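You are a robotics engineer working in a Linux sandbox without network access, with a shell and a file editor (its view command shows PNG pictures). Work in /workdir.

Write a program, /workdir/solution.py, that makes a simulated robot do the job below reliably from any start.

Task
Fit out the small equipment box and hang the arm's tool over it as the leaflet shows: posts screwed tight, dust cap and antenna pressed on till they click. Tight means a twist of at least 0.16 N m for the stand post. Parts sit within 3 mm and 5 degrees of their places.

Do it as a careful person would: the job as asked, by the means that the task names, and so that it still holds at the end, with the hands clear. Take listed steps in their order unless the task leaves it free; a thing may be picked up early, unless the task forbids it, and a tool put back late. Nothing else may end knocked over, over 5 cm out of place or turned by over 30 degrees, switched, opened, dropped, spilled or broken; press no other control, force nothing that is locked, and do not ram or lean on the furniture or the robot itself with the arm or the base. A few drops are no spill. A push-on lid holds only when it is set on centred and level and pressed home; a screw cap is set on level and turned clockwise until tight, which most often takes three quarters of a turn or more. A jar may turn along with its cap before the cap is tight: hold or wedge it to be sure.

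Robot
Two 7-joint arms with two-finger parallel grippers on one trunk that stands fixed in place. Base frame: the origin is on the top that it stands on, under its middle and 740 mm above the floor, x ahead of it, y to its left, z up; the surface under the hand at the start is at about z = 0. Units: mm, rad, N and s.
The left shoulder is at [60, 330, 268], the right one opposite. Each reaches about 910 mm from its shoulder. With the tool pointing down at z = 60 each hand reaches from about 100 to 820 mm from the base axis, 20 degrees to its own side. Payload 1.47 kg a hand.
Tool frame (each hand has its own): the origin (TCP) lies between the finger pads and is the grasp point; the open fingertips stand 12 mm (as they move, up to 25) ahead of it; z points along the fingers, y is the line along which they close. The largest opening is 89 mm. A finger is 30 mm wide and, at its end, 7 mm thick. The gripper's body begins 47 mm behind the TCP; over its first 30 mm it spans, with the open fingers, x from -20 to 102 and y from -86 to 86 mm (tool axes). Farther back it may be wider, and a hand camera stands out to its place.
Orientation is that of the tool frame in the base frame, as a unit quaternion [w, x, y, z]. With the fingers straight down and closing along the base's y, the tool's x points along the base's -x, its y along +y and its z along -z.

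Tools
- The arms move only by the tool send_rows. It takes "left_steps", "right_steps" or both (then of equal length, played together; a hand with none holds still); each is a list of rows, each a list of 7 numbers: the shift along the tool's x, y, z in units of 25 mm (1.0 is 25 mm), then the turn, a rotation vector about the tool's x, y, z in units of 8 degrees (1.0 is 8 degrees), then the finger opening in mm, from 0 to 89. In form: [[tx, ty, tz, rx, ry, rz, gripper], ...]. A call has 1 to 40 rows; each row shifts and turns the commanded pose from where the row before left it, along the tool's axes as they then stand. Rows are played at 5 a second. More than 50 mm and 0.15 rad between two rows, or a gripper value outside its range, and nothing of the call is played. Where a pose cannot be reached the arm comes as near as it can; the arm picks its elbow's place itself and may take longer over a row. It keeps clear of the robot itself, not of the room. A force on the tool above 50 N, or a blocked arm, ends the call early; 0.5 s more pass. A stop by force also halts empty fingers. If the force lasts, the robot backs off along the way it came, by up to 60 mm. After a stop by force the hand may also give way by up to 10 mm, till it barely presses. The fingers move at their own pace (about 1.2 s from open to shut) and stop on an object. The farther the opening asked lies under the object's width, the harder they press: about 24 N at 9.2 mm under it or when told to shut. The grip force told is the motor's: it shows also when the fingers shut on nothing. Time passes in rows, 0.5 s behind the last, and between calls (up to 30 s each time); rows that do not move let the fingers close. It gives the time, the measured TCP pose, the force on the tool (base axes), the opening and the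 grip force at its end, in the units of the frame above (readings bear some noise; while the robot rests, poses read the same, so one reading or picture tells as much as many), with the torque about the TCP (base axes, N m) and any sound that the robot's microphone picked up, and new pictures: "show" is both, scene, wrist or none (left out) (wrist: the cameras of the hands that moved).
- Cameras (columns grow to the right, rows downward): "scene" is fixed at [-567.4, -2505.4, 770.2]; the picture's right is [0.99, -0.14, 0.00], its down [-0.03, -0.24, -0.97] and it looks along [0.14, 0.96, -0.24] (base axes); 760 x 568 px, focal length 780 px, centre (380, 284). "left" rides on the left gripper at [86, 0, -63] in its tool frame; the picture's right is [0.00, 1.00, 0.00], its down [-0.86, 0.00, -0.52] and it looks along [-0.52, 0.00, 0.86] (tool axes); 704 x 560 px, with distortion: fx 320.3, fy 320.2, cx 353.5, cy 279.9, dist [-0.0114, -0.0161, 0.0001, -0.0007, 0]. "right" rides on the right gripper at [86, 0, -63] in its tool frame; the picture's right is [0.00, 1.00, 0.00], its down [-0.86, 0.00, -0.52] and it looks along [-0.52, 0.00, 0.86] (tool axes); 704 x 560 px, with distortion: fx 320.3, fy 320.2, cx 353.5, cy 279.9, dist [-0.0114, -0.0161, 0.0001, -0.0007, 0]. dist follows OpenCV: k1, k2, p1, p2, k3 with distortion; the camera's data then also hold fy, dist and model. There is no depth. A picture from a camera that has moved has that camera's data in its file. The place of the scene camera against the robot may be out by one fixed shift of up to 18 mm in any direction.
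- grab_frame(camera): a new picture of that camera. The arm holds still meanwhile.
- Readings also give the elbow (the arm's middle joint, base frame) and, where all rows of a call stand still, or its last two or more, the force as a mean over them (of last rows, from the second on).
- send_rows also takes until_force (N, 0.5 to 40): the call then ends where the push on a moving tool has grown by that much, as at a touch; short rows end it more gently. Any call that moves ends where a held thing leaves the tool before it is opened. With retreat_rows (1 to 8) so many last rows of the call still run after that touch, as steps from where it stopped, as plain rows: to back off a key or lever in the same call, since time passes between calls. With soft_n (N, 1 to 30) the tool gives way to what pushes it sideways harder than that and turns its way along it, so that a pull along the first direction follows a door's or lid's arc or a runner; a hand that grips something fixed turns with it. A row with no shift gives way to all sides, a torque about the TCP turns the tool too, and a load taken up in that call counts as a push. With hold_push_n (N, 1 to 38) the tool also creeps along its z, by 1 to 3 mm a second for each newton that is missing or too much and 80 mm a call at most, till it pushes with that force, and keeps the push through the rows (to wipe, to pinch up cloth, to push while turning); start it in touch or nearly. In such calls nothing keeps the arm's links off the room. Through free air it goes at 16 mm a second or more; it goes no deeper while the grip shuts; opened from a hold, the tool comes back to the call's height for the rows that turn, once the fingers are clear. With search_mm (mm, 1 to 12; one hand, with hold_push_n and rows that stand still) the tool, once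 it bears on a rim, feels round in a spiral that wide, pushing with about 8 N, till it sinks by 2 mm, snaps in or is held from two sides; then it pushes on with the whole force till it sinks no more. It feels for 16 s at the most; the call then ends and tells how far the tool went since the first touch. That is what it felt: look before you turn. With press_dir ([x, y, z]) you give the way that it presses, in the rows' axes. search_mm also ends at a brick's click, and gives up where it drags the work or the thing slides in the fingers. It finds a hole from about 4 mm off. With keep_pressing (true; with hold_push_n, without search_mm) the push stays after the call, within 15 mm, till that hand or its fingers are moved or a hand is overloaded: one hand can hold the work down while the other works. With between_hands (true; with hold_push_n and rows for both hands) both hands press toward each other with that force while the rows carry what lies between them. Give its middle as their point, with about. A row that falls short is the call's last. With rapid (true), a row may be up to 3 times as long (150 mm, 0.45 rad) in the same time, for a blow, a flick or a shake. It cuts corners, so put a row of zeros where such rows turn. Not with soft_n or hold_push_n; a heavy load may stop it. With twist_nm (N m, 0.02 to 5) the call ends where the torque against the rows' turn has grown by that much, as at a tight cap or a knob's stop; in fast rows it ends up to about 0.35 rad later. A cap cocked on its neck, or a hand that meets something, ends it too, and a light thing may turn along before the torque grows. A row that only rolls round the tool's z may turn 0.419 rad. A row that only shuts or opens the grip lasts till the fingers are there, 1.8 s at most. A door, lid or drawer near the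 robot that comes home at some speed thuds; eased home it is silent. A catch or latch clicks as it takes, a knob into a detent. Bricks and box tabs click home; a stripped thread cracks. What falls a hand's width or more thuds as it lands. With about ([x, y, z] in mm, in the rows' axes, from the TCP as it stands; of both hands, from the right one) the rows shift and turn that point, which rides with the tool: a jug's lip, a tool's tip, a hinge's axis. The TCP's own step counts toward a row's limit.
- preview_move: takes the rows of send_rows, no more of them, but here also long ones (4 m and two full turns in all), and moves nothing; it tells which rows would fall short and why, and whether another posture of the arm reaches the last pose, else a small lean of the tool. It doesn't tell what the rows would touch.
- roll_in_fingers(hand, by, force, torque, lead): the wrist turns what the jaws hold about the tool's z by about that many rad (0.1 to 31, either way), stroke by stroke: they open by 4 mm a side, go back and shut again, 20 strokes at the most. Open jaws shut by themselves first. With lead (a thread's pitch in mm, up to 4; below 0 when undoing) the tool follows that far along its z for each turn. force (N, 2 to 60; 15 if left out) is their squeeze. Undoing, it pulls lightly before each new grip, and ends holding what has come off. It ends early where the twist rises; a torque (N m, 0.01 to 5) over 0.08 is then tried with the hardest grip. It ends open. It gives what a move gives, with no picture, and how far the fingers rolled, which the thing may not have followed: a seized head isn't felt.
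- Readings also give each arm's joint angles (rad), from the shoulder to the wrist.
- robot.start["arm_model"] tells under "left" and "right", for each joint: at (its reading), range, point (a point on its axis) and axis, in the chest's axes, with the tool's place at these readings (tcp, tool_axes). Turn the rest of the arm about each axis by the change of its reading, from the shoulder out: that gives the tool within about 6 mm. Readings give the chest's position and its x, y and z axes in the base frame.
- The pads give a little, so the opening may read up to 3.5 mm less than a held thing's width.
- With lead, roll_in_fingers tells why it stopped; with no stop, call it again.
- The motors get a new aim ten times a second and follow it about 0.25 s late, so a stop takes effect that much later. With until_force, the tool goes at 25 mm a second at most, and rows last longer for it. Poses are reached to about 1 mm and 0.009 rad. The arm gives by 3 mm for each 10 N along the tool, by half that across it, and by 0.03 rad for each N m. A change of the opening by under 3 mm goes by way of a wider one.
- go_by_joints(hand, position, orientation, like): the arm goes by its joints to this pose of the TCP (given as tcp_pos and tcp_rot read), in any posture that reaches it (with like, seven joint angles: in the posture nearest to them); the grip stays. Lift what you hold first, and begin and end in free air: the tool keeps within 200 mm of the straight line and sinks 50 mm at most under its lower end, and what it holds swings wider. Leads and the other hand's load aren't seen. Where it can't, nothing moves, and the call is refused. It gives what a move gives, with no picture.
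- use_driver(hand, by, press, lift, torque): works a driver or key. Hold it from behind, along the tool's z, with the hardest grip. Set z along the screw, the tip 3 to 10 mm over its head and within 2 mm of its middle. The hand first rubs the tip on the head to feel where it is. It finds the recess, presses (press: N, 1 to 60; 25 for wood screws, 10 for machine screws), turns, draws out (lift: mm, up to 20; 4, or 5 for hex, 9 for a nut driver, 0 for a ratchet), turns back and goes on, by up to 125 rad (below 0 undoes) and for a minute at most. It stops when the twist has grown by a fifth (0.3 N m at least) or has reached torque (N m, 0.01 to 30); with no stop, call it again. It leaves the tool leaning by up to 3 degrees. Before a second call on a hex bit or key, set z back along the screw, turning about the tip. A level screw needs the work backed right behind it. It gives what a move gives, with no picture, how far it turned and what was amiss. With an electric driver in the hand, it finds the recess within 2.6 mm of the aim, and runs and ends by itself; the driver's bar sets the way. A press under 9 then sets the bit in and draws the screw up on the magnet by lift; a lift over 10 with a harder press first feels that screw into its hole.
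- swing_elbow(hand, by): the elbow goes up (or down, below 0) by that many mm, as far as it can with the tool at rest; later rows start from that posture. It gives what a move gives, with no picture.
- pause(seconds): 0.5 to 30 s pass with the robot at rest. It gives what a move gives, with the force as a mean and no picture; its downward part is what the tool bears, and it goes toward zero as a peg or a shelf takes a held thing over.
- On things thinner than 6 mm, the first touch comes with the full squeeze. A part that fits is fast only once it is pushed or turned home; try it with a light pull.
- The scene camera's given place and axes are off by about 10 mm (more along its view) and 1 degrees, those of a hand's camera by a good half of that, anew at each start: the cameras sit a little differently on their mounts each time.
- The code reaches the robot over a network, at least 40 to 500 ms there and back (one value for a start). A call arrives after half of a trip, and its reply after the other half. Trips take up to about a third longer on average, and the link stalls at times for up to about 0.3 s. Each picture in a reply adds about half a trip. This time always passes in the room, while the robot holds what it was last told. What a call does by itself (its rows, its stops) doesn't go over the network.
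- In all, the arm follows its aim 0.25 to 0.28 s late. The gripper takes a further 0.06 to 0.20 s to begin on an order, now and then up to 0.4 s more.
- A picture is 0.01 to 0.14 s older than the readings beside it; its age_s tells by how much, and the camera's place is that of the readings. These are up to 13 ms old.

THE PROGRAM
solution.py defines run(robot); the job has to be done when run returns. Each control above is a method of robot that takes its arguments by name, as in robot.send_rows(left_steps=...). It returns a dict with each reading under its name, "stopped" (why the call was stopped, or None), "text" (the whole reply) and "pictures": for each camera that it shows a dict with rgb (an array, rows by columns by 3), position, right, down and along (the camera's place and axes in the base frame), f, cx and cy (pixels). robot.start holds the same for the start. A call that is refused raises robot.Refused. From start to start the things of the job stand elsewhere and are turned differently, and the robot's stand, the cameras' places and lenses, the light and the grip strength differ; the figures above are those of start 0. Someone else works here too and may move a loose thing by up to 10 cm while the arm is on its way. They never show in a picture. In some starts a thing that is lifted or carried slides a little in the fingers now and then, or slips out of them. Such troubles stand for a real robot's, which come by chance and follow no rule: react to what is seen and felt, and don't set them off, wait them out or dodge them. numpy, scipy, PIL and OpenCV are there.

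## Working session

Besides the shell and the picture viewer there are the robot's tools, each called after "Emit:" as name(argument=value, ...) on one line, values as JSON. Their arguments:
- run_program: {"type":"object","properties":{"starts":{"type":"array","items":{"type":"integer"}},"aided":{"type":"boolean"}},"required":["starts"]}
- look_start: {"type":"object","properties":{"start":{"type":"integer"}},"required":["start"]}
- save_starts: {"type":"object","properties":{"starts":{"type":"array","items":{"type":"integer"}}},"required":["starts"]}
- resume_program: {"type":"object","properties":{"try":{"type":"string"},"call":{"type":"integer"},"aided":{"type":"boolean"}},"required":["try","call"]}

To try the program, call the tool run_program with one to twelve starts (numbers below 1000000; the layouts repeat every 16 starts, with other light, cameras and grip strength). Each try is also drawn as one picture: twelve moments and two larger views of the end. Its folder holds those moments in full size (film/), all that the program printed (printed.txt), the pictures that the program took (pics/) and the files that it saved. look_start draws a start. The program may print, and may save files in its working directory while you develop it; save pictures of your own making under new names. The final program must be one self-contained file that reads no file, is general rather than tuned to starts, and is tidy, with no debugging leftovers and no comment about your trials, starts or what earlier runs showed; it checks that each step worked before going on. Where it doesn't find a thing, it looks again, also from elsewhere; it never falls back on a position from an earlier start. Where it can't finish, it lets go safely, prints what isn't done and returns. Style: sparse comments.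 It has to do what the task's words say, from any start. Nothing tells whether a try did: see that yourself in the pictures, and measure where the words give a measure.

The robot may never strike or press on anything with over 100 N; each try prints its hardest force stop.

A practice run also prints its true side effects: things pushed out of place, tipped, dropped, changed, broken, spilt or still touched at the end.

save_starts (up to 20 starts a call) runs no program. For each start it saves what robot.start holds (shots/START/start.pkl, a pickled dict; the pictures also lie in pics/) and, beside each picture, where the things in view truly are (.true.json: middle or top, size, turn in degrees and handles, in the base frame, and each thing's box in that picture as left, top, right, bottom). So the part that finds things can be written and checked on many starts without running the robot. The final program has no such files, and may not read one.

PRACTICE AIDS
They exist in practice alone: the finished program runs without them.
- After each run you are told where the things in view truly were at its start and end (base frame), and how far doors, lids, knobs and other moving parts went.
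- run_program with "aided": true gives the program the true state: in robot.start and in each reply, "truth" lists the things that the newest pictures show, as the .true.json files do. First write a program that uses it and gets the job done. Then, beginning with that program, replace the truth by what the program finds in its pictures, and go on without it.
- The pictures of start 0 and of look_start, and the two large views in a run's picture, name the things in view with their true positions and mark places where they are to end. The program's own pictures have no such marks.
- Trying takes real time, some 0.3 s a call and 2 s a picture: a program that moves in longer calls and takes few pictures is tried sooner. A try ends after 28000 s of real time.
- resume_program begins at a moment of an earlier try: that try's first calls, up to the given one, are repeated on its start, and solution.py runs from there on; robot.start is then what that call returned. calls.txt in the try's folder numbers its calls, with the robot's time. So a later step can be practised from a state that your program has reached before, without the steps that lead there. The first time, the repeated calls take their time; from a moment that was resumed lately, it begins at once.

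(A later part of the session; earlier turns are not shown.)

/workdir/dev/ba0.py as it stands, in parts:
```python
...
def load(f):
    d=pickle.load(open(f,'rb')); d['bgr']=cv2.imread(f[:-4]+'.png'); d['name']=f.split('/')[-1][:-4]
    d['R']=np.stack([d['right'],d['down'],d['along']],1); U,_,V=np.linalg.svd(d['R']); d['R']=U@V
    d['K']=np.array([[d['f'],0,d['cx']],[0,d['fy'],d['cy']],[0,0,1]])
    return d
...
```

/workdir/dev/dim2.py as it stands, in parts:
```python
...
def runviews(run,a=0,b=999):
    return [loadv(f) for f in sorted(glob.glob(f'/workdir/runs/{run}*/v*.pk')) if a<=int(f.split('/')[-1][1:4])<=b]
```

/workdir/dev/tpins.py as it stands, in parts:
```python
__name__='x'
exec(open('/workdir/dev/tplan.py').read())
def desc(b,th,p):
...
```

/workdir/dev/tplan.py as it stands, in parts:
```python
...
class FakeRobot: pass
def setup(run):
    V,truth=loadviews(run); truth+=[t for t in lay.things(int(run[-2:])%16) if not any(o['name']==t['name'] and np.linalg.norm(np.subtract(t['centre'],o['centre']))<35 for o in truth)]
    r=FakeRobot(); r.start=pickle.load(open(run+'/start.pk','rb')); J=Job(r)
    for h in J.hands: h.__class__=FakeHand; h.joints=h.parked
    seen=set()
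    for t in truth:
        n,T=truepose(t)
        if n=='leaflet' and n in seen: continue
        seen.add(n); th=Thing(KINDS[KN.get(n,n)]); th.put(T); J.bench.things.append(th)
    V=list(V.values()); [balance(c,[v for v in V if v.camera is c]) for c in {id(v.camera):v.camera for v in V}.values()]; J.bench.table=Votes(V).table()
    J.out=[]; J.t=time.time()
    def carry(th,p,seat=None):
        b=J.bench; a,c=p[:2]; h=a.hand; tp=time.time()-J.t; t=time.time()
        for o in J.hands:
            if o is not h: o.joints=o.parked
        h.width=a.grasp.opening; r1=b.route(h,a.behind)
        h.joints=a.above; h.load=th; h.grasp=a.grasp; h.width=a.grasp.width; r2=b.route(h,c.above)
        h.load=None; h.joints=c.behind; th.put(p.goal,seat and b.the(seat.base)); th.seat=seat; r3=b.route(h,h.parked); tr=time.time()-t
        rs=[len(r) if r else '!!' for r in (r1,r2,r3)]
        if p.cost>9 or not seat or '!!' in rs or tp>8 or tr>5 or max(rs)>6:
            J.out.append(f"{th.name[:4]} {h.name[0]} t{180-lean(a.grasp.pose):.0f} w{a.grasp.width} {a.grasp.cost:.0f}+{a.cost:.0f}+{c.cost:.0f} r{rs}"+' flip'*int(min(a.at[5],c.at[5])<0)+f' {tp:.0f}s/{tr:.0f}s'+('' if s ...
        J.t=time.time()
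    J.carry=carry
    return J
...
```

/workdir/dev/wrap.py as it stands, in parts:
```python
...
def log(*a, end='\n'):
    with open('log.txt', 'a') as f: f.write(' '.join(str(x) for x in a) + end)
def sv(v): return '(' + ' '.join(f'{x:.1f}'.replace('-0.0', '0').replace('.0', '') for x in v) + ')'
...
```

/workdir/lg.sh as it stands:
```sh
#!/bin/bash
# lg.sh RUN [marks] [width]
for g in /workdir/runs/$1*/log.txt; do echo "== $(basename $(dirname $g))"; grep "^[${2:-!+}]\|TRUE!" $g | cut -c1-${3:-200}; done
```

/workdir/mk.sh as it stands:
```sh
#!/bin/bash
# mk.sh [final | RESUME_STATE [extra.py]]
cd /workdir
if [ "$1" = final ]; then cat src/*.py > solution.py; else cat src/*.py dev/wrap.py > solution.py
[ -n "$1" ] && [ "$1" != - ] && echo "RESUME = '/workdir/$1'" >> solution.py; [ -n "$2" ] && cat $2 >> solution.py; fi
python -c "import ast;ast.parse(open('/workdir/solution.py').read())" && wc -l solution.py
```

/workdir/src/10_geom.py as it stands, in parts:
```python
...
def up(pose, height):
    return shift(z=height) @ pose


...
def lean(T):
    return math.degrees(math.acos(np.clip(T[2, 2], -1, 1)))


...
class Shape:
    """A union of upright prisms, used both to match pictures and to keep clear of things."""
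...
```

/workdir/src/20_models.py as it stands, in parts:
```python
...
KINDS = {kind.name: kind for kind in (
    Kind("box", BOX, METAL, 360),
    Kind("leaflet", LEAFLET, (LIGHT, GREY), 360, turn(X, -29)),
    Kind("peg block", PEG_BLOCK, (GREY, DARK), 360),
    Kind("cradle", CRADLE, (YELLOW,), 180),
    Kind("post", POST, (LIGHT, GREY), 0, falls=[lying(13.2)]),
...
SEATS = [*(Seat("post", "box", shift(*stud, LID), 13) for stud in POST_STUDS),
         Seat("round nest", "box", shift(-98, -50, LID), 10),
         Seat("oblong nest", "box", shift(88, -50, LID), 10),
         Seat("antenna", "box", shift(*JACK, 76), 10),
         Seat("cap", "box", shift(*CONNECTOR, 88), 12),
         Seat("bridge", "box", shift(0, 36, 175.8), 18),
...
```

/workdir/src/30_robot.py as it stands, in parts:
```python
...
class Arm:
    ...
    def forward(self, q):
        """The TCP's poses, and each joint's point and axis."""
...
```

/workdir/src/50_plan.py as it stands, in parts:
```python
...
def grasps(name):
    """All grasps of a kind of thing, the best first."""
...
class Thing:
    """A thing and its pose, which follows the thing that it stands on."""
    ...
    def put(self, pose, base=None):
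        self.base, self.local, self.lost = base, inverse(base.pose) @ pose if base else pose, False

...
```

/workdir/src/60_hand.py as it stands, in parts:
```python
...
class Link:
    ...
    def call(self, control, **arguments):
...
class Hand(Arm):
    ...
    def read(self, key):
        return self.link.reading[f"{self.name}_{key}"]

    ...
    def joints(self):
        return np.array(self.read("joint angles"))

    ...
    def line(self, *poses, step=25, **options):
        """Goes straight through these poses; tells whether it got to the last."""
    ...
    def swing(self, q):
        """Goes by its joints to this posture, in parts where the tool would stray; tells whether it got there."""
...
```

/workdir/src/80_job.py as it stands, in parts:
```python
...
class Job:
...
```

```bash
cd /workdir && sed -n '/carry post (347/,$p' runs/018_start3/log.txt | grep -v "^\. #.*go_b" | cut -c1-250 | head -50; cat > dev/st.py <<'E'
__name__='m'
exec(open('/workdir/dev/tplan.py').read())
def state(run,j):
    run=glob.glob(f'/workdir/runs/{run}')[0]; S=pickle.load(open(f'{run}/state{j}.pk','rb'))
    r=FakeRobot(); r.start=pickle.load(open(run+'/start.pk','rb')); J=Job(r)
    for h in J.hands: h.__class__=FakeHand; h.joints=h.parked
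    T=J.bench.things=[Thing(KINDS[n]) for n,p,b in S['things']]
    for t,(n,p,b) in zip(T,S['things']): t.put(p)
    for t,(n,p,b) in zip(T,S['things']):
        if b is not None: t.put(p,T[b])
    for i,j in S['done']: T[i].seat=SEATS[j]
    row,P=S['table']; J.bench.table=Shape((row,'')),P
    return J
E
python - <<'E'
exec(open('/workdir/dev/st.py').read())
J=state('018_start7',2)
for t in J.bench.things: print(t.name,t.middle,round(lean(t.pose)),end='; ')
print(len(grasps('round nest')))
E
```

```text
+ carry post (347.3 -345.7 26) y-85 l0 right tilt 0 w26 cost 0.0+1.9+0.2   #76 cpu 66
. #77 send r t226 (396.1 -6.6 249) F(0.6 0.8 0.1) w35.5 
! 020r refit post 0.34 by (0 0.3 0) true(-0.3 0.4 0.5)
. #80 send r t231 (346.5 -344.9 155.8) F(-0.1 0.4 -0.5) w35.5 
! 021r refit post 0.35 by (-0.2 0.1 0) true(0 0.3 0.5)
. #82 send r t233 (347 -345.3 138.5) F(-0.3 -0.6 -0.8) w35.5 
. #83 send r t234 (347.2 -344.7 124.3) F(-0.8 0.2 -0.1) w35.5 
. #84 send r t235 (347 -345.1 124.3) F(0 0 0.5) w26.6 
. #85 send r t238 (346.4 -345 185.4) F(-1.1 0.3 -1.5) w26.6 
- 022r inhand 0.62 (was 0.56) (-0.1 0.1 -0.1)/0.0 true(0.7 0 -0.9)
. 022r confirm box True by (0 0 0) true(0.3 0.3 0) y-90
. #88 send r t243 (395.6 -175.6 195.4) F(0.5 0.2 -0.9) w26.6 
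- 023r inhand 0.62 (was 0.61) (-0.1 0.1 -0.1)/-0.0 true(0.3 0.6 0)
. 023r confirm box True by (0.2 0 0) true(0.1 0.3 0) y-90
. #90 send r t244 (395.4 -175.6 189.7) F(-0.1 -0.3 -0.9) w26.6 
. #91 send r t245 (396.5 -175.5 184.1) F(1.1 -0.7 -1.7) w26.6 
- #92 send r t247 (395.8 -175.3 172.7) F(-0.2 0.1 -0.2) w26.6  TOUCH
- #93 roll r t311 (395.4 -175.2 168.7) F(0 0.3 -1.3) w41.0 {'by': 25} fingers rolled: 18.675 strokes: 7
- #94 roll r t380 (396.2 -174.7 169.2) F(0 0.3 -0.4) w41.0 {'by': 25} fingers rolled: 15.708 strokes: 6
. #95 send r t381 (396.2 -174.7 169.2) F(0.7 0.5 -0.6) w41.0 
. #96 send r t382 (396.3 -174.8 249.9) F(-0.3 0.4 0.5) w41.0 
! TROUBLE Trouble the post is not fast
. #97 send r t386 (397.4 -174.6 309.5) F(-1.1 0.6 0.4) w41.0 
! locate post [0.66] (395.8 -175.2 69.7) y-150 l0 box true(0 0.3 0.8) 0s
+ carry post (395.8 -175.2 69.7) y-150 l0 left tilt 0 w26 cost 0.0+0.6+0.6   #105 cpu 69
. #106 send l t402 (390.1 519.9 399.8) F(0 1 0.2) w36.1 
- 028l refit post 0.57 by (-0.1 0.7 0) true(0.1 -0.3 0.8)
. #111 send l t415 (395.8 -174.5 200.3) F(0.7 0.3 -0.6) w36.1 
- 029l refit post 0.57 by (0 0.1 0) true(0.1 -0.4 0.8)
. #113 send l t417 (396.4 -175.6 183) F(-0.6 -0.5 1.1) w36.1 
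. #114 send l t418 (396.3 -174.8 168.4) F(0.5 -1.2 0.2) w36.1 
. #115 send l t419 (396 -175 168.5) F(-0.8 -2.1 0.3) w25.8 
- #116 roll l t492 (396.2 -175.5 172) F(0 0 0.1) w39.2 {'by': -25.132741228718345} fingers rolled: -15.376 strokes: 7
. #117 send l t493 (396.2 -175.5 172) F(-0.8 -0.3 0.3) w25.6 
- #118 send l t495 (395.8 -174.7 190.6) F(-3.9 7.6 1.9) w25.6  TOUCH
. #119 send l t498 (395.8 -174.8 190.9) F(0.4 -0.6 0) w35.5 
. #120 send l t500 (396.9 -175.2 267.2) F(0.4 0.4 0.6) w35.5 
! TROUBLE Trouble the post did not come up
! locate post [0.04, 0.61] (251.9 -182.7 8.3) y176 l83  TRUE!(139.8 -53.3 119.5) 2s
! TROUBLE Hopeless the post could not be fitted
. STEP E after call #130
+ OPEN ['post', 'round nest', 'oblong nest', 'antenna', 'cap', 'bridge', 'tool', 'pin', 'pin']
+ END sim 523s real 509s cpu 73s calls 131 pics 33
box [359.56   9.63  50.  ] 0; leaflet [645.58 -38.77  98.52] 29; peg block [ 391.62 -246.5    18.5 ] 0; cradle [339.65 369.42  53.  ] 0; post [395.45  94.36 131.5 ] 0; post [395.74 -75.49 131.5 ] 0; antenna [ 391.44 -246.25   76.75] 0; bridge [390.94 252.86   6.  ] 0; tool [203.1  425.88  65.2 ] 0; round nest [200.86 129.41   7.47] 178; oblong nest [ 204.12 -211.23   27.  ] 0; cap [101.77 228.86  10.  ] 0; pin [160.39 -25.2    8.  ] 90; pin [ 411.63 -369.99    8.  ] 90; 340
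```

```bash
cd /workdir && ./lg.sh 018_start4 '!+' 170; ./lg.sh 018_start8 '!+' 170; grep -h roll runs/01[78]*/log.txt | sed 's/.*{.by.: //' | cut -c1-110
```

```text
== 018_start4
+ carry post (407.7 -269.7 26) y-113 l0 right tilt 0 w26 cost 0.0+0.3+0.8   #53 cpu 61
! 015r refit post 0.37 by (-0.2 0.3 0) true(0.5 -0.6 0.5)
! 016r refit post 0.33 by (0 0 0) true(0.5 -0.6 0.5)
! TROUBLE Trouble the post is not where it was
! locate post [0.51] (407.4 -269.7 26) y-113 l0 peg block true(0.6 -0.3 0.5) 0s
+ carry post (407.4 -269.7 26) y-113 l0 right tilt 0 w26 cost 0.0+0.3+0.8   #68 cpu 63
! 021r refit post 0.37 by (0 0 0) true(0.6 -0.2 0.5)
! 022r refit post 0.35 by (0.1 0.1 0) true(0.5 -0.3 0.5)
+ carry post (438.4 -195.7 26) y-113 l0 left tilt 0 w26 cost 0.0+0.9+0.0   #94 cpu 64
! 026l refit post 0.38 by (0.6 0 0) true(-0.9 -0.2 0.5)
! 027l refit post 0.38 by (-0.5 -0.2 0) true(-0.5 0 0.5)
! #115 send l t317 (397.4 23.3 170.8) F(0.8 0.1 0.3) w26.3 {'hold_push_n': 10, 'search_mm': 4} the left tool went since the first touch: [0.9, -1.9, -11.1] stopped in row
+ carry round nest (210.3 74.5 0) y0 l0 right tilt 0 w50 cost 0.0+0.2+0.3   #120 cpu 66
+ carry oblong nest (167.7 -190.6 0) y93 l0 right tilt 30 w45 cost 5.1+1.5+1.1   #146 cpu 71
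+ carry antenna (376.8 -213.5 26) y-113 l0 left tilt 0 w10 cost 0.0+0.6+0.1   #167 cpu 74
! 043l inhand 0.59 (was 0.37) (0.9 0.6 -1.6)/-0.0 true(0.2 0.1 -0.1) tilt1
+ carry cap (168.9 168 0) y0 l0 right tilt 15 w25 cost 2.0+0.5+0.7   #188 cpu 76
! 047r refit cap 0.57 by (-10.1 -54.5 0) true(0.3 -1 0)
! TROUBLE Changed the cap lies differently
+ carry cap (158.7 114 0) y0 l0 right tilt 0 w25 cost 0.0+0.1+0.7   #197 cpu 77
+ carry bridge (399.4 345.7 0) y1 l0 left tilt 0 w56 cost 0.0+2.6+0.2   #226 cpu 79
+ carry tool (89.4 466 0) y6 l0 left tilt 15 w43 cost 2.5+2.5+0.2   #250 cpu 82
+ carry pin (219.6 -120.1 8) y-107 l90 right tilt 90 w16 cost 4.0+2.8+1.6   #274 cpu 85
! #296 send r t739 (397.9 45.4 211) F(-3.9 -2.4 11) w15.7 {'hold_push_n': 10, 'search_mm': 4} the right tool went since the first touch: [2.5, -2.8, -1.5]
+ carry pin (87 94.6 8) y-136 l90 left tilt 90 w16 cost 5.0+8.3+0.9  flip #300 cpu 97
! #317 go_by_joints left REFUSED it found no way there; nothing moved (506.2 -10.2 391.7) (0.6 -0.2 0.1 2.2 -1.4 0.5 -0.5)
! #320 go_by_joints left REFUSED it found no way there; nothing moved (515.5 -126.2 473.5) (0.6 0 0.1 1.9 -1.3 0.3 -0.3)
! #323 go_by_joints left REFUSED it found no way there; nothing moved (654 28 621) (0.4 0 0.2 1.5 -1.2 0.4 -0.3)
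! #324 go_by_joints left REFUSED it found no way there; nothing moved (684.9 220.9 469.6) (0.2 0 0.1 1.7 -0.8 0.8 -0.7)
! #325 go_by_joints left REFUSED it found no way there; nothing moved (604.8 134 629.1) (0.3 -0.1 0.1 1.5 -0.3 0.8 -0.9)
! #326 go_by_joints left REFUSED it found no way there; nothing moved (651.6 139.3 498.6) (0.3 0 0.1 1.7 -0.8 0.8 -0.7)
! #327 go_by_joints left REFUSED it found no way there; nothing moved (570.1 20.9 697.9) (0.5 -0.1 0.1 1.6 -0.9 0.5 -0.3)
! #328 go_by_joints left REFUSED it found no way there; nothing moved (669.5 192.6 446.8) (0.2 0 0.1 1.7 -0.8 0.8 -0.7)
! #329 go_by_joints left REFUSED it found no way there; nothing moved (675.8 203.6 544.3) (0.3 0 0.1 1.6 -1 0.8 -0.5)
! #330 go_by_joints left REFUSED it found no way there; nothing moved (634 -14.5 471.6) (0.4 0.1 0.1 1.7 -1 0.4 -0.4)
! TROUBLE Blocked the left arm found no way
! #331 go_by_joints left REFUSED it found no way there; nothing moved (602.4 48.5 572.8) (0.3 -0.2 0.1 1.8 -1 0.4 -0.5)
! #332 go_by_joints left REFUSED it found no way there; nothing moved (624.6 168.8 608.6) (0.2 -0.2 0.1 1.8 -0.9 0.4 -0.5)
! #333 go_by_joints left REFUSED it found no way there; nothing moved (573.5 18.8 516.2) (0.4 -0.2 0.2 1.9 -0.9 0.4 -0.5)
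! #334 go_by_joints left REFUSED it found no way there; nothing moved (619.6 104.9 556.1) (0.3 -0.2 0.1 1.9 -0.9 0.4 -0.4)
! #335 go_by_joints left REFUSED it found no way there; nothing moved (638.2 87.5 510.9) (0.3 -0.1 0.1 1.9 -0.9 0.4 -0.5)
! #336 go_by_joints left REFUSED it found no way there; nothing moved (583.4 117.3 656) (0.3 -0.3 0.1 1.7 -0.7 0.5 -0.5)
! #337 go_by_joints left REFUSED it found no way there; nothing moved (594.9 100.5 650.1) (0.3 -0.2 0.2 1.8 -0.9 0.4 -0.5)
! #338 go_by_joints left REFUSED it found no way there; nothing moved (572.3 86.2 602.3) (0.4 -0.3 0.1 1.9 -0.7 0.4 -0.6)
! #339 go_by_joints left REFUSED it found no way there; nothing moved (610.4 132.1 616.2) (0.3 -0.2 0.1 1.8 -0.8 0.5 -0.6)
! #340 go_by_joints left REFUSED it found no way there; nothing moved (617 229 537.2) (0.1 -0.2 0.1 1.8 -0.5 0.7 -0.7)
! TROUBLE Blocked the left arm found no way
! #341 go_by_joints left REFUSED it found no way there; nothing moved (531 39.5 543.5) (0.4 -0.4 0.1 2.1 -0.7 0.3 -0.6)
! #342 go_by_joints left REFUSED it found no way there; nothing moved (606.7 86.7 550.8) (0.3 -0.2 0.1 1.9 -0.9 0.3 -0.4)
! #343 go_by_joints left REFUSED it found no way there; nothing moved (519.7 320.7 825.3) (-0.1 -0.4 0.2 1.6 -0.9 0.5 -0.2)
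! #344 go_by_joints left REFUSED it found no way there; nothing moved (532.5 114.7 628.4) (0.3 -0.4 0.1 2 -0.7 0.4 -0.5)
! #345 go_by_joints left REFUSED it found no way there; nothing moved (510.9 237.4 564.1) (0 -0.7 0.1 2.2 0 0.5 -0.8)
! #346 go_by_joints left REFUSED it found no way there; nothing moved (548.9 177.2 444.6) (0.2 -0.4 0.1 2.2 -0.2 0.5 -0.7)
! #347 go_by_joints left REFUSED it found no way there; nothing moved (506.6 56.4 630) (0.4 -0.4 0.1 2 -0.6 0.4 -0.7)
! #348 go_by_joints left REFUSED it found no way there; nothing moved (502 113.2 380.2) (0.3 -0.4 0.1 2.3 -0.1 0.6 -0.7)
! #349 go_by_joints left REFUSED it found no way there; nothing moved (532.9 149.4 562.4) (0.2 -0.5 0.1 2 -0.1 0.6 -0.7)
! #350 go_by_joints left REFUSED it found no way there; nothing moved (558.1 164.6 571.8) (0.3 -0.4 0.1 2 -0.6 0.6 -0.7)
! TROUBLE Blocked the left arm found no way
! TROUBLE Trouble the pin does not go in
! #351 go_by_joints left REFUSED it found no way there; nothing moved (375 -248.8 333.2) (1 0.2 0.1 1.9 -0.7 0.4 -0.2)
! #352 go_by_joints left REFUSED it found no way there; nothing moved (420.1 -117.7 838.1) (0.9 0 0.1 1.2 -1.2 0.5 0.1)
! #353 go_by_joints left REFUSED it found no way there; nothing moved (502.1 -189.4 665.8) (0.9 0.2 0.1 1.3 -1.2 0.6 0)
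! #354 go_by_joints left REFUSED it found no way there; nothing moved (504.6 -154.6 732.1) (0.9 0.1 0.1 1.2 -1.3 0.7 0.1)
! #355 go_by_joints left REFUSED it found no way there; nothing moved (418.4 -274.1 603) (1 0.2 0.1 1.3 -1.1 0.6 -0.1)
! #356 go_by_joints left REFUSED it found no way there; nothing moved (406.7 -206.8 588.5) (1.1 0.2 0.1 1.2 -0.8 1.1 -0.3)
! #357 go_by_joints left REFUSED it found no way there; nothing moved (515.5 -81.1 667.6) (0.9 0.1 0 1.1 -0.7 1.1 -0.3)
! #358 go_by_joints left REFUSED it found no way there; nothing moved (420.5 -139.4 822.9) (0.9 0 0.1 1.2 -1.2 0.6 0)
! #359 go_by_joints left REFUSED it found no way there; nothing moved (485.3 -2.4 765.7) (0.8 0 0.1 1 -0.9 1.3 0)
! #360 go_by_joints left REFUSED it found no way there; nothing moved (334.2 -185.1 836.9) (1.1 0 0.1 1.1 -1.1 0.7 0.1)
! TROUBLE Blocked the left arm found no way
! #361 go_by_joints left REFUSED it found no way there; nothing moved (364 -243 334.2) (1 0.1 0.1 1.9 -0.8 0.3 0.9)
! #362 go_by_joints left REFUSED it found no way there; nothing moved (564.4 -85.4 465.4) (0.8 0.2 0.1 1.4 -0.7 1 1)
! #363 go_by_joints left REFUSED it found no way there; nothing moved (510.4 -155.3 625.6) (0.9 0.1 0.1 1.5 -1.2 0.6 0.8)
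! #364 go_by_joints left REFUSED it found no way there; nothing moved (511.7 -152.8 585.3) (1 0.3 0 1.1 -0.6 1.1 0.9)
! #365 go_by_joints left REFUSED it found no way there; nothing moved (478.5 -172.7 530.5) (1.1 0.3 0 1.2 -0.7 1.2 1)
! #366 go_by_joints left REFUSED it found no way there; nothing moved (409.2 -50.6 793.4) (0.9 -0.1 0.1 1.2 -0.7 1 1)
! #367 go_by_joints left REFUSED it found no way there; nothing moved (508.1 -58.4 622) (0.9 0.1 0.1 1.2 -0.9 1.2 1)
! #368 go_by_joints left REFUSED it found no way there; nothing moved (396.6 -241 565.4) (1.1 0.2 0.1 1.1 -0.5 1.1 1.1)
! #369 go_by_joints left REFUSED it found no way there; nothing moved (412.4 -192.9 750.8) (1 0 0.1 1.3 -1.2 0.6 0.7)
! #370 go_by_joints left REFUSED it found no way there; nothing moved (513 -213 570.6) (0.8 0.2 0.1 1.4 -1 0.6 0.8)
! TROUBLE Blocked the left arm found no way
! #371 go_by_joints left REFUSED it found no way there; nothing moved (344.5 -236.2 330.8) (1 0.1 0.1 2 -0.8 0.3 1.9)
! #372 go_by_joints left REFUSED it found no way there; nothing moved (368 -82.4 896.7) (0.9 -0.1 0.1 1.2 -1.1 0.5 1.4)
! #373 go_by_joints left REFUSED it found no way there; nothing moved (429 -29.8 821.7) (0.8 -0.2 0.2 1.4 -1.4 0.8 1.1)
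! #374 go_by_joints left REFUSED it found no way there; nothing moved (520.2 -85.2 644.5) (0.8 0 0.1 1.5 -1 0.7 1.4)
! #375 go_by_joints left REFUSED it found no way there; nothing moved (358.8 -167.9 781.5) (1 -0.1 0.1 1.4 -1.1 0.5 1.3)
! #376 go_by_joints left REFUSED it found no way there; nothing moved (473.8 -112.9 749.9) (0.9 0 0.1 1.3 -1.2 0.7 1.4)
! #377 go_by_joints left REFUSED it found no way there; nothing moved (418.5 -195.9 718.4) (1 0 0.1 1.3 -1.2 0.6 1.3)
! #378 go_by_joints left REFUSED it found no way there; nothing moved (465.6 -138.1 732.5) (0.9 0 0.1 1.4 -1.4 0.6 1.3)
! #379 go_by_joints left REFUSED it found no way there; nothing moved (412.2 -147.5 786.5) (0.9 -0.1 0.1 1.4 -1.3 0.5 1.1)
! #380 go_by_joints left REFUSED it found no way there; nothing moved (465.1 -196.1 634.8) (0.8 0 0.1 1.5 -1.2 0.5 1.3)
! TROUBLE Blocked the left arm found no way
! #381 go_by_joints left REFUSED it found no way there; nothing moved (378.4 -223.8 534.2) (1 -0.1 0.1 1.8 -1 0.4 -0.8)
! #382 go_by_joints left REFUSED it found no way there; nothing moved (422.3 -161.1 779.5) (0.9 0 0.1 1.3 -1.2 0.5 -0.5)
! #383 go_by_joints left REFUSED it found no way there; nothing moved (360.3 -201.6 582.3) (1.3 0.1 0 1.3 -0.9 1.2 -1)
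! #384 go_by_joints left REFUSED it found no way there; nothing moved (450.1 -68.2 787.9) (0.8 -0.2 0.1 1.4 -1.1 0.6 -0.6)
! #385 go_by_joints left REFUSED it found no way there; nothing moved (323.6 -107.6 854.1) (1.1 -0.1 0.1 1.1 -0.6 0.8 -1.1)
! #386 go_by_joints left REFUSED it found no way there; nothing moved (462.1 -27.4 685.7) (0.9 -0.1 0 1.2 -0.6 1.2 -1.1)
! #387 go_by_joints left REFUSED it found no way there; nothing moved (424.3 -71.2 760.3) (1 -0.1 0.1 1.1 -0.8 1.1 -1.1)
! #388 go_by_joints left REFUSED it found no way there; nothing moved (445.7 -113.1 552.6) (1 0 0 1.4 -0.5 1.1 -1.3)
! #389 go_by_joints left REFUSED it found no way there; nothing moved (510.5 -132.9 703.4) (0.9 0.1 0.1 1.3 -1.1 0.7 -0.7)
! #390 go_by_joints left REFUSED it found no way there; nothing moved (343 -184.4 791.4) (1 -0.1 0.1 1.3 -1.1 0.5 -0.5)
! TROUBLE Blocked the left arm found no way
! #391 go_by_joints left REFUSED it found no way there; nothing moved (629.8 174.8 394.1) (0.2 -0.1 0.1 2.1 -0.8 0.5 -0.9)
! #392 go_by_joints left REFUSED it found no way there; nothing moved (488.6 259.1 854.2) (0.2 -0.3 0.1 1.3 -0.8 1 -1)
! #393 go_by_joints left REFUSED it found no way there; nothing moved (608.5 109.7 772.8) (0.4 -0.1 0.1 1.4 -1.2 0.5 -0.6)
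! #394 go_by_joints left REFUSED it found no way there; nothing moved (612.4 61.6 755.4) (0.4 0 0.1 1.4 -1.5 0.4 -0.4)
! #395 go_by_joints left REFUSED it found no way there; nothing moved (547.1 69.7 791.5) (0.4 -0.2 0.1 1.5 -1.2 0.5 -0.5)
! #396 go_by_joints left REFUSED it found no way there; nothing moved (560.6 91.1 790.4) (0.4 -0.2 0.1 1.5 -1.3 0.5 -0.5)
! #397 go_by_joints left REFUSED it found no way there; nothing moved (650.8 224 534.7) (0.2 -0.1 0.1 1.7 -0.9 0.9 -0.7)
! #398 go_by_joints left REFUSED it found no way there; nothing moved (586.6 160.3 775.8) (0.3 -0.2 0.2 1.5 -1.3 0.6 -0.6)
! #399 go_by_joints left REFUSED it found no way there; nothing moved (624 116.1 775.3) (0.3 0 0.1 1.4 -1.4 0.5 -0.6)
! #400 go_by_joints left REFUSED it found no way there; nothing moved (577.7 24.4 770.6) (0.4 -0.1 0.2 1.4 -1.4 0.4 -0.3)
! TROUBLE Blocked the left arm found no way
! #401 go_by_joints left REFUSED it found no way there; nothing moved (648.9 174 361) (0.2 0 0.1 2.1 -0.8 0.4 0.1)
! #402 go_by_joints left REFUSED it found no way there; nothing moved (621.3 120.5 757) (0.3 0 0.1 1.4 -1.1 0.6 0.2)
! #403 go_by_joints left REFUSED it found no way there; nothing moved (570.2 110.8 800.7) (0.4 -0.2 0.1 1.4 -1.3 0.6 0.2)
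! #404 go_by_joints left REFUSED it found no way there; nothing moved (603.3 158.4 775.5) (0.3 -0.2 0.1 1.5 -1.3 0.5 0.2)
! #405 go_by_joints left REFUSED it found no way there; nothing moved (553.3 327.9 810.7) (0.2 -0.2 0.1 1.3 -0.8 0.9 0)
! #406 go_by_joints left REFUSED it found no way there; nothing moved (628.1 89 643.5) (0.4 0 0.2 1.5 -1 0.8 0.1)
! #407 go_by_joints left REFUSED it found no way there; nothing moved (644.2 43.3 664.6) (0.4 0 0.1 1.5 -1.4 0.5 0.1)
! #408 go_by_joints left REFUSED it found no way there; nothing moved (651.1 166.7 667.6) (0.3 -0.1 0.1 1.5 -0.9 0.6 -0.1)
! #409 go_by_joints left REFUSED it found no way there; nothing moved (591.3 -20.5 697.7) (0.5 0 0.1 1.4 -1 0.5 0.2)
! #410 go_by_joints left REFUSED it found no way there; nothing moved (607 72.2 750) (0.4 -0.1 0.1 1.4 -1.3 0.4 0)
! TROUBLE Blocked the left arm found no way
! #411 go_by_joints left REFUSED it found no way there; nothing moved (643 195.5 360.3) (0.2 -0.1 0.1 2.1 -0.8 0.4 1)
! #412 go_by_joints left REFUSED it found no way there; nothing moved (605.6 275.2 749.2) (0.1 -0.2 0.1 1.5 -0.9 0.7 1)
! #413 go_by_joints left REFUSED it found no way there; nothing moved (555 95.4 822.8) (0.4 -0.2 0.1 1.4 -1.2 0.5 0.8)
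! #414 go_by_joints left REFUSED it found no way there; nothing moved (553.2 254.1 838.6) (0.2 -0.3 0.1 1.4 -1.1 0.6 0.9)
! #415 go_by_joints left REFUSED it found no way there; nothing moved (631.1 100.6 722.7) (0.4 0 0.1 1.4 -1.2 0.7 0.7)
! #416 go_by_joints left REFUSED it found no way there; nothing moved (661.9 114.5 600.4) (0.4 0 0.1 1.6 -1.1 0.7 0.7)
! #417 go_by_joints left REFUSED it found no way there; nothing moved (576.7 93.6 795.3) (0.4 -0.1 0.1 1.4 -1.3 0.6 0.7)
! #418 go_by_joints left REFUSED it found no way there; nothing moved (593.3 37.7 699) (0.5 -0.1 0.1 1.6 -1.4 0.5 0.7)
! #419 go_by_joints left REFUSED it found no way there; nothing moved (644.9 176.9 740.9) (0.2 0 0.2 1.4 -1 0.6 0.8)
! #420 go_by_joints left REFUSED it found no way there; nothing moved (523.4 340.7 884.3) (0.1 -0.3 0 1.3 -1 0.7 1)
! TROUBLE Blocked the left arm found no way
! #421 go_by_joints left REFUSED it found no way there; nothing moved (635.8 189.9 322.5) (0.2 -0.1 0.1 2.2 -0.6 0.3 1.9)
! #422 go_by_joints left REFUSED it found no way there; nothing moved (608.8 91.7 571.1) (0.4 -0.2 0.1 1.8 -0.9 0.5 1.5)
! #423 go_by_joints left REFUSED it found no way there; nothing moved (625.6 111.6 579.7) (0.3 -0.2 0.1 1.8 -0.9 0.5 1.8)
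! #424 go_by_joints left REFUSED it found no way there; nothing moved (632.3 73.4 549.3) (0.3 -0.1 0.1 1.8 -1.2 0.4 1.3)
! #425 go_by_joints left REFUSED it found no way there; nothing moved (652 165.8 608) (0.2 -0.1 0.1 1.7 -1.2 0.5 1.3)
! #426 go_by_joints left REFUSED it found no way there; nothing moved (661.5 177.4 511.1) (0.2 -0.1 0.1 1.8 -1 0.5 1.6)
! #427 go_by_joints left REFUSED it found no way there; nothing moved (593.4 223.3 713.3) (0.2 -0.3 0.1 1.7 -1.1 0.6 1.6)
! #428 go_by_joints left REFUSED it found no way there; nothing moved (586.8 158.4 636.7) (0.3 -0.3 0 1.8 -0.6 0.5 2)
! #429 go_by_joints left REFUSED it found no way there; nothing moved (624.5 160 533.1) (0.4 -0.2 0.1 1.9 -1.2 0.7 1.5)
! #430 go_by_joints left REFUSED it found no way there; nothing moved (569.2 331.9 738.5) (0 -0.4 0.1 1.7 -0.9 0.6 1.8)
! TROUBLE Blocked the left arm found no way
! TROUBLE Hopeless there is no place to set the pin down
! #432 send l t853 (329.4 -203.3 174.5) F(-0.5 0 -0.9) w15.4  the left forearm leant on something, up to 14 N stops so far: 1 stopped in row 7 (left hand): the arm was bl
! #437 go_b l t864 (389.7 519.9 401.1) F(0.7 -0.8 0.2) w23.5  heard: thud, thud stops so far: 1
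+ OPEN ['pin']
+ END sim 864s real 759s cpu 106s calls 437 pics 69
== 018_start8
! locate post [0.44, 0.28, 0.04, 0.04, 0.43, 0.44] (404.4 -187.4 26) y-0 l0 peg block  13s
+ carry post (417.8 -266.3 26) y-80 l0 right tilt 0 w26 cost 0.0+0.2+0.2   #53 cpu 86
+ carry post (404.4 -187.4 26) y-0 l0 left tilt 0 w26 cost 0.0+0.6+0.1   #76 cpu 88
! 022l inhand 0.58 (was 0.32) (-2.6 -0.6 2)/0.0 TRUE!(1.2 -0.2 2.8)
- 023l inhand 0.56 (was 0.57) (0 0 0)/0.0 TRUE!(1 -0.9 2.7)
! #97 send l t258 (397.4 -75.4 173.6) F(0.1 -0.2 0.2) w25.9 {'hold_push_n': 10, 'search_mm': 4} the left tool went since the first touch: [-2.1, 4.4, -7.9] stopped in row
+ carry round nest (173.8 -138.6 0) y0 l0 left tilt 0 w50 cost 0.0+0.2+0.6   #102 cpu 90
+ carry oblong nest (190.9 -371.4 0) y61 l0 right tilt 30 w77 cost 7.1+2.3+1.8   #126 cpu 95
! 030r refit oblong nest 0.61 by (-1.9 1.1 0) true(1 -0.7 0) y60
+ carry antenna (361.8 -235.3 26) y-80 l0 left tilt 0 w10 cost 0.0+0.7+0.4   #152 cpu 98
+ carry cap (132.2 98.9 0) y0 l0 right tilt 0 w25 cost 0.0+0.1+0.8   #174 cpu 100
! 042r inhand 0.62 (was 0.33) (0.4 -0.6 0.5)/1.7 true(0.6 0.8 0.5)
+ carry bridge (348.3 250.1 0) y-2 l0 right tilt 0 w56 cost 3.0+1.1+0.1   #197 cpu 102
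! 047r inhand 0.86 (was 0.12) (-0.4 -0.4 5.2)/-4.3 true(0 1.1 1.3) y-90 tilt4
+ carry tool (217.2 418.7 0) y79 l0 left tilt 15 w43 cost 2.5+1.8+0.4   #219 cpu 105
+ carry pin (491.7 -209.4 8) y124 l90 left tilt 90 w16 cost 4.0+1.4+0.7   #243 cpu 108
+ carry pin (35.4 -112 8) y-68 l90 right tilt 30 w16 cost 6.6+5.1+1.1 VIA (400 -400 8) y0 l90 flip #268 cpu 115
! #293 go_by_joints right REFUSED it found no way there; nothing moved (516.5 67.6 581.3) (0.1 -0.2 0.4 1.8 1.5 0.6 -1.5)
! #296 go_by_joints right REFUSED it found no way there; nothing moved (683.5 -320.6 753.4) (-0.7 0.1 0.5 1.3 1.7 0.8 -1.6)
! #297 go_by_joints right REFUSED it found no way there; nothing moved (588.9 -374.2 859.4) (-0.9 0 0.5 1.2 1.6 1 -1.6)
! #298 go_by_joints right REFUSED it found no way there; nothing moved (733.8 -384.6 686.3) (-0.6 0.2 0.5 1.4 1.8 0.6 -1.5)
! #299 go_by_joints right REFUSED it found no way there; nothing moved (577.1 -240.6 894.8) (-0.6 -0.1 0.5 1.2 1.9 0.7 -1.5)
! #300 go_by_joints right REFUSED it found no way there; nothing moved (662.4 -336.8 810.1) (-0.7 0.1 0.6 1.2 1.6 0.8 -1.6)
! #301 go_by_joints right REFUSED it found no way there; nothing moved (699.1 -334.4 754.2) (-0.7 0.1 0.6 1.3 1.7 0.6 -1.4)
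! #302 go_by_joints right REFUSED it found no way there; nothing moved (637.5 -312.6 860) (-0.6 0 0.5 1.2 1.8 0.5 -1.5)
! #303 go_by_joints right REFUSED it found no way there; nothing moved (553.3 -168.5 886.8) (-0.5 0 0.5 1.2 1.7 1 -1.5)
! #304 go_by_joints right REFUSED it found no way there; nothing moved (650 -350.4 729.2) (-0.9 0.1 0.5 1.3 1.5 1.1 -1.6)
! TROUBLE Blocked the right arm found no way
! #305 go_by_joints right REFUSED it found no way there; nothing moved (730.4 -450.8 302.2) (-0.8 0.3 0.5 1.8 1.3 0.6 -2)
! #306 go_by_joints right REFUSED it found no way there; nothing moved (703.2 -362.7 782.3) (-0.5 0.1 0.5 1.2 1.9 0.4 -1.5)
! #307 go_by_joints right REFUSED it found no way there; nothing moved (662.5 -252.7 805.5) (-0.4 0 0.5 1.3 1.9 0.5 -1.5)
! #308 go_by_joints right REFUSED it found no way there; nothing moved (666.9 -278.6 624.2) (-0.7 0 0.5 1.5 1.4 1.1 -1.8)
! #309 go_by_joints right REFUSED it found no way there; nothing moved (736.7 -295.6 716) (-0.5 0.2 0.5 1.3 1.9 0.6 -1.6)
! #310 go_by_joints right REFUSED it found no way there; nothing moved (627.9 -308.1 865.3) (-0.6 0 0.5 1.2 1.8 0.6 -1.5)
! #311 go_by_joints right REFUSED it found no way there; nothing moved (604.6 -200.4 880.8) (-0.3 0 0.5 1.2 1.8 0.4 -1.4)
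! #312 go_by_joints right REFUSED it found no way there; nothing moved (687.6 -339.5 783.7) (-0.6 0.1 0.5 1.3 1.8 0.6 -1.4)
! #313 go_by_joints right REFUSED it found no way there; nothing moved (680.2 -401.4 760.4) (-0.8 0.2 0.6 1.2 1.5 0.9 -1.6)
! #314 go_by_joints right REFUSED it found no way there; nothing moved (747.6 -267.7 701.8) (-0.4 0.2 0.5 1.3 2 0.6 -1.3)
! TROUBLE Blocked the right arm found no way
! #315 go_by_joints right REFUSED it found no way there; nothing moved (800.2 -141 439.1) (0.2 0.4 -0.1 1.3 1.3 0.6 0.8)
! #316 go_by_joints right REFUSED it found no way there; nothing moved (667.1 -85 796.3) (0.2 0.3 0 0.9 1.3 0.7 0.6)
! #317 go_by_joints right REFUSED it found no way there; nothing moved (710 -147.7 761) (0.2 0.2 0 1.1 1.4 0.5 0.3)
! #318 go_by_joints right REFUSED it found no way there; nothing moved (736 -77.3 743.2) (0.2 0.4 0.2 0.9 1.7 0.4 0.1)
! #319 go_by_joints right REFUSED it found no way there; nothing moved (747.2 -209.4 721.7) (0 0.3 0 1 1.3 0.7 0.6)
! #320 go_by_joints right REFUSED it found no way there; nothing moved (684 -158 791.4) (0.1 0.3 0 0.9 1.4 0.8 0.5)
! #321 go_by_joints right REFUSED it found no way there; nothing moved (772.5 -193.1 675.1) (0.1 0.3 0 1.1 1.6 0.6 0.2)
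! #322 go_by_joints right REFUSED it found no way there; nothing moved (788.5 -180 609) (0.1 0.4 0 1.1 1.4 0.8 0.5)
! #323 go_by_joints right REFUSED it found no way there; nothing moved (706.6 -68.1 696) (0.2 0.3 0 1.1 1.4 0.8 0.6)
! #324 go_by_joints right REFUSED it found no way there; nothing moved (726.6 -98.1 720.7) (0.2 0.3 0 1 1.3 0.7 0.6)
! TROUBLE Blocked the right arm found no way
! #325 go_by_joints right REFUSED it found no way there; nothing moved (773.9 -240.2 330.7) (-0.1 0.4 0.2 1.7 1.6 0.5 -2)
! #326 go_by_joints right REFUSED it found no way there; nothing moved (597.7 -178.6 739) (-0.2 0 0.1 1.3 1.5 1.2 -1.5)
! #328 go_by_joints right REFUSED it found no way there; nothing moved (709.3 -142 674.8) (0 0.1 0.2 1.4 1.7 0.6 -1.5)
! #329 go_by_joints right REFUSED it found no way there; nothing moved (738.9 -203.7 579.1) (-0.1 0.2 0.2 1.5 1.5 0.7 -1.4)
! #330 go_by_joints right REFUSED it found no way there; nothing moved (673.2 -100.3 612.3) (0 0.2 0.1 1.4 1.6 1.2 -1.4)
! #331 go_by_joints right REFUSED it found no way there; nothing moved (680.8 -186.8 633.3) (-0.1 0.1 0 1.4 1.5 1.1 -1.5)
! #332 go_by_joints right REFUSED it found no way there; nothing moved (685.3 -133.3 704.8) (0 0.1 0.2 1.4 1.9 0.4 -1.4)
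! #333 go_by_joints right REFUSED it found no way there; nothing moved (736.8 -146.5 518.8) (-0.1 0.3 0.2 1.5 1.6 1 -1.5)
! #334 go_by_joints right REFUSED it found no way there; nothing moved (754.9 -213.3 574.8) (-0.2 0.3 0.2 1.5 1.8 0.9 -1.3)
! #335 go_by_joints right REFUSED it found no way there; nothing moved (695.9 -164.3 703.1) (-0.1 0.1 0.2 1.3 1.6 0.8 -1.4)
! TROUBLE Blocked the right arm found no way
! #336 go_b r t666 (664.5 -97 648.7) F(-0.4 0.2 -1.1) w16.1  q (-0.6 0.4 1.6 1.4 1.3 -0.6 -1) (0 0 0.5 1.7 0.6 -0.3 0.2)
! #339 go_by_joints right REFUSED it found no way there; nothing moved (518.7 -220 286.7) (-0.5 -0.4 0.6 2.4 -2.4 -0.1 2.6)
! #341 go_by_joints right REFUSED it found no way there; nothing moved (518.7 -220 286.7) (-0.5 -0.4 0.6 2.4 -2.4 -0.1 2.6)
! #343 go_by_joints right REFUSED it found no way there; nothing moved (518.7 -220 286.7) (-0.5 -0.4 0.6 2.4 -2.4 -0.1 2.6)
! #345 go_by_joints right REFUSED it found no way there; nothing moved (518.7 -220 286.7) (-0.5 -0.4 0.6 2.4 -2.4 -0.1 2.6)
+ carry pin (540.2 -218.4 8) y-90 l90 right tilt 90 w16 cost 4.0+2.0+0.9   #355 cpu 123
! 066r confirm box True by (-1.5 1.1 0) true(1.1 -0.1 0) y-90
! 070l confirm box True by (1.6 -1 0) true(-0.6 0.9 0) y-90
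+ OPEN []
+ END sim 750s real 730s cpu 127s calls 393 pics 72
25} fingers rolled: 18.326 strokes: 7
25} fingers rolled: 0.646 strokes: 2 stopped: the twist at the wrist rose to the torque asked for
25} fingers rolled: 18.675 strokes: 7
25} fingers rolled: 0.017 strokes: 2 stopped: the twist at the wrist rose to the torque asked for
25} fingers rolled: 18.675 strokes: 7
25} fingers rolled: 0.017 strokes: 2 stopped: the twist at the wrist rose to the torque asked for
25} fingers rolled: 18.5 strokes: 7
25} fingers rolled: 0.175 strokes: 2 stopped: the twist at the wrist rose to the torque asked for
25} fingers rolled: 18.326 strokes: 7
25} fingers rolled: 0.541 strokes: 2 stopped: the twist at the wrist rose to the torque asked for
25} fingers rolled: 18.675 strokes: 7
25} fingers rolled: 15.708 strokes: 6
-25.132741228718345} fingers rolled: -15.376 strokes: 7
25} fingers rolled: 18.675 strokes: 7
25} fingers rolled: 0.192 strokes: 2 stopped: the twist at the wrist rose to the torque asked for
25} fingers rolled: 18.326 strokes: 7
25} fingers rolled: 0.628 strokes: 2 stopped: the twist at the wrist rose to the torque asked for
25} fingers rolled: 18.675 strokes: 7
25} fingers rolled: 0.192 strokes: 2 stopped: the twist at the wrist rose to the torque asked for
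25} fingers rolled: 18.326 strokes: 7
25} fingers rolled: 5.899 strokes: 5 stopped: the twist at the wrist rose to the torque asked for
25} fingers rolled: 18.326 strokes: 7
25} fingers rolled: 0.367 strokes: 2 stopped: the twist at the wrist rose to the torque asked for
25} fingers rolled: 18.326 strokes: 7
25} fingers rolled: 0.646 strokes: 2 stopped: the twist at the wrist rose to the torque asked for
25} fingers rolled: 18.326 strokes: 7
25} fingers rolled: 0.716 strokes: 2 stopped: the twist at the wrist rose to the torque asked for
25} fingers rolled: 18.5 strokes: 7
25} fingers rolled: 0.192 strokes: 2 stopped: the twist at the wrist rose to the torque asked for
25} fingers rolled: 18.326 strokes: 7
25} fingers rolled: 0.367 strokes: 2 stopped: the twist at the wrist rose to the torque asked for
25} fingers rolled: 18.972 strokes: 8 stopped: the twist at the wrist rose to the torque asked for
```

```bash
cd /workdir && cat > lg.sh <<'E'
#!/bin/bash
# lg.sh RUN [marks] [width]
for g in /workdir/runs/$1*/log.txt; do echo "== $(basename $(dirname $g))"; grep "^[${2:-!+}]\|TRUE!" $g | awk '/REFUSED/{n++; if(n>1) next} !/REFUSED|found no way/{if(n>1) print "  (" n " refusals)"; n=0} /found no way$/{next} {print}' | cut -c1-${3:-160} | head -${4:-60}; done
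E
head -c 600 runs/018_start4/calls.txt; echo; sed -n '314,322p' runs/018_start4/calls.txt | cut -c1-250
cat > dev/x_flip.py <<'E'
def run(robot):
    J = Job(robot); h = J.hands[0]
    def go(q, tag, like=True):
        P = h.forward(np.array([q]))[0][0]; x, y, z, w = Rotation.from_matrix(P[:3, :3]).as_quat().tolist()
        try: J.link.call('go_by_joints', hand=h.name, position=P[:3, 3].tolist(), orientation=[w, x, y, z], **(dict(like=list(map(float, q))) if like else {}))
        except robot.Refused as e: log('+', tag, 'REF'); return False
        h.aim = P; log('+', tag, sv(h.joints - q)); return True
    def rows(q, tag, n=9):
        ps = h.forward(np.linspace(h.joints, q, n))[0][1:]
        ok = h.line(*ps, step=48); log('+', tag, 'rows', ok, sv(h.joints - q), sv(h.joints))
    h.line(up(h.aim, 150), step=40)
    for q5 in (0, -0.8, -1.5, 1.5, 2.4):
        qa = np.array([0.0, -0.5, 0, 1.4, q5, 0.6, 0]); qb = qa * (1, 1, 1, 1, 1, -1, 1)
        log('+ --- q5', q5, sv(h.forward(np.array([qa, qb]))[0][:, :3, 3].ravel()))
        try: h.swing(qa)
        except Trouble: pass
        log('+ at', sv(h.joints))
        if go(qb, 'in'):
            if not go(qa, 'out'): rows(qa, 'out')
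        q = h.joints.copy(); q[5] = -q[5]; rows(q, 'A')
        q = h.joints.copy(); q[5] = -q[5]
        if not go(q, 'B'): rows(q, 'B')
E
./mk.sh - dev/x_flip.py
```

```text
1 1.1 s send_rows
2 2.4 s send_rows
3 5.5 s go_by_joints
4 8.6 s go_by_joints
5 8.9 s grab_frame
6 12.2 s go_by_joints
7 12.6 s grab_frame
8 15.2 s go_by_joints
9 15.5 s grab_frame
10 17.0 s go_by_joints
11 19.0 s go_by_joints
12 20.3 s go_by_joints
13 20.6 s grab_frame
14 22.1 s go_by_joints
15 25.6 s go_by_joints
16 26.8 s go_by_joints
17 27.2 s grab_frame
18 28.9 s go_by_joints
19 31.6 s go_by_joints
20 33.0 s go_by_joints
21 34.5 s go_by_joints
22 36.8 s go_by_joints
23 38.2 s go_by_joints
24 38.5 s grab_frame
25 40.1 s go_by_joints
26 44.3 s go_by_joints
27 45.5 s go_by_joints
28 45.8 s g
314 779.1 s send_rows
315 780.9 s go_by_joints
316 782.6 s go_by_joints
317 784.7 s go_by_joints
318 786.1 s go_by_joints
319 787.7 s go_by_joints
320 789.8 s go_by_joints
321 849.8 s send_rows
322 853.1 s send_rows
1946 solution.py
```

Emit:
run_program(starts=[0], aided=true)

```text
start 0: the program ran to its end; ended at 68 s after 27 calls; force stops 0; side effects: none; picture: runs/019_start0/film.png
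truly, at the start (base frame, mm): small round nest middle [206.0, 51.0, 27.0], turned -157.0 degrees; small oblong nest middle [196.0, -168.0, 27.0], turned -98.0 degrees; red lock pin middle [260.0, -417.0, 8.0], turned 78.0 degrees; red lock pin middle [193.0, -300.0, 8.0], turned 92.0 degrees; tool bridge middle [364.0, 141.0, 6.0], turned -9.0 degrees; gripper tool middle [121.0, 198.0, 65.0], turned 66.0 degrees; yellow dust cap middle [552.0, 174.0, 10.0], turned 166.0 degrees; stub antenna middle [403.0, -354.0, 77.0], turned -98.0 degrees; stand post middle [458.0, -322.0, 88.0], turned -98.0 degrees; stand post middle [447.0, -401.0, 88.0], turned -98.0 degrees; small equipment box middle [360.0, -90.0, 50.0], turned -90.0 degrees; peg block middle [403.0, -354.0, 19.0], turned -98.0 degrees; tool stand leaflet middle [621.0, -88.0, 133.0], turned -87.0 degrees; transit cradle middle [340.0, 270.0, 53.0], turned -90.0 degrees
truly, at the end (base frame, mm): small round nest middle [206.0, 51.0, 27.0], turned -157.0 degrees; small oblong nest middle [196.0, -168.0, 27.0], turned -98.0 degrees; red lock pin middle [260.0, -417.0, 8.0], turned 78.0 degrees; red lock pin middle [193.0, -300.0, 8.0], turned 92.0 degrees; tool bridge middle [364.0, 141.0, 6.0], turned -9.0 degrees; gripper tool middle [121.0, 198.0, 65.0], turned 66.0 degrees; yellow dust cap middle [552.0, 174.0, 10.0], turned 166.0 degrees; stub antenna middle [403.0, -354.0, 77.0], turned -98.0 degrees; stand post middle [458.0, -322.0, 88.0], turned -98.0 degrees; stand post middle [447.0, -401.0, 88.0], turned -98.0 degrees; small equipment box middle [360.0, -90.0, 50.0], turned -90.0 degrees; peg block middle [403.0, -354.0, 19.0], turned -98.0 degrees; tool stand leaflet middle [621.0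, -88.0, 133.0], turned -87.0 degrees
```

```bash
cd /workdir && ./lg.sh 019 '!+'
```

```text
== 019_start0
+ --- q5 0 (426.6 330.2 917.3 186.2 330.1 1082.3)
+ at (0 -0.5 0 1.4 0 0.6 0)
+ in (0 0 0 0 0 0 0)
+ out (0 0 0 0 0 0 0)
+ A rows True (0 0 0 0 0 0 0) (0 -0.5 0 1.4 0 -0.6 0)
+ B (0 0 0 0 0 0 0)
+ --- q5 -0.8 (412.1 385.2 935.6 224.3 185.2 1034.4)
+ at (0 -0.5 0 1.4 -0.8 0.6 0)
+ in (0 0 0 0 0 0 0)
+ out (0 0 0 0 0 0 0)
+ A rows True (0 0 0 0 0 0 0) (-0.1 -0.5 0 1.4 -0.8 -0.6 0)
+ B (0 0 0 0 0 0 0)
+ --- q5 -1.5 (382.3 406.6 973.2 302.9 128.6 935.3)
+ at (0 -0.5 0 1.4 -1.5 0.6 0)
+ in (0 0 0 0 0 0 0)
+ out (0 0 0 0 0 0 0)
+ A rows True (0.3 0 -0.1 0 -0.1 0.1 -0.1) (0.2 -0.5 -0.1 1.4 -1.6 -0.5 -0.1)
+ B (0 0 0 0 0 0 0)
+ --- q5 1.5 (382.4 253.6 973.1 302.9 531.6 935.2)
+ at (0 -0.5 0 1.4 1.5 0.6 0)
+ in (0 0 0 0 0 0 0)
+ out (0 0 0 0 0 0 0)
+ A rows True (-0.5 0 0.2 0 0.4 0.2 -0.1) (-0.5 -0.5 0.2 1.4 1.9 -0.3 -0.1)
+ B (0 0 0 0 0 0 0)
+ --- q5 2.4 (343.8 278.2 1021.7 404.4 466.5 807.4)
+ at (0 -0.5 0 1.4 2.4 0.6 0)
+ in (0 0 0 0 0 0 0)
+ out (0 0 0 0 0 0 0)
+ A rows True (0.1 0 0 0 -0.2 0 0.1) (0.1 -0.5 0 1.4 2.2 -0.6 0.1)
+ B (0 0 0 0 0 0 0)
```

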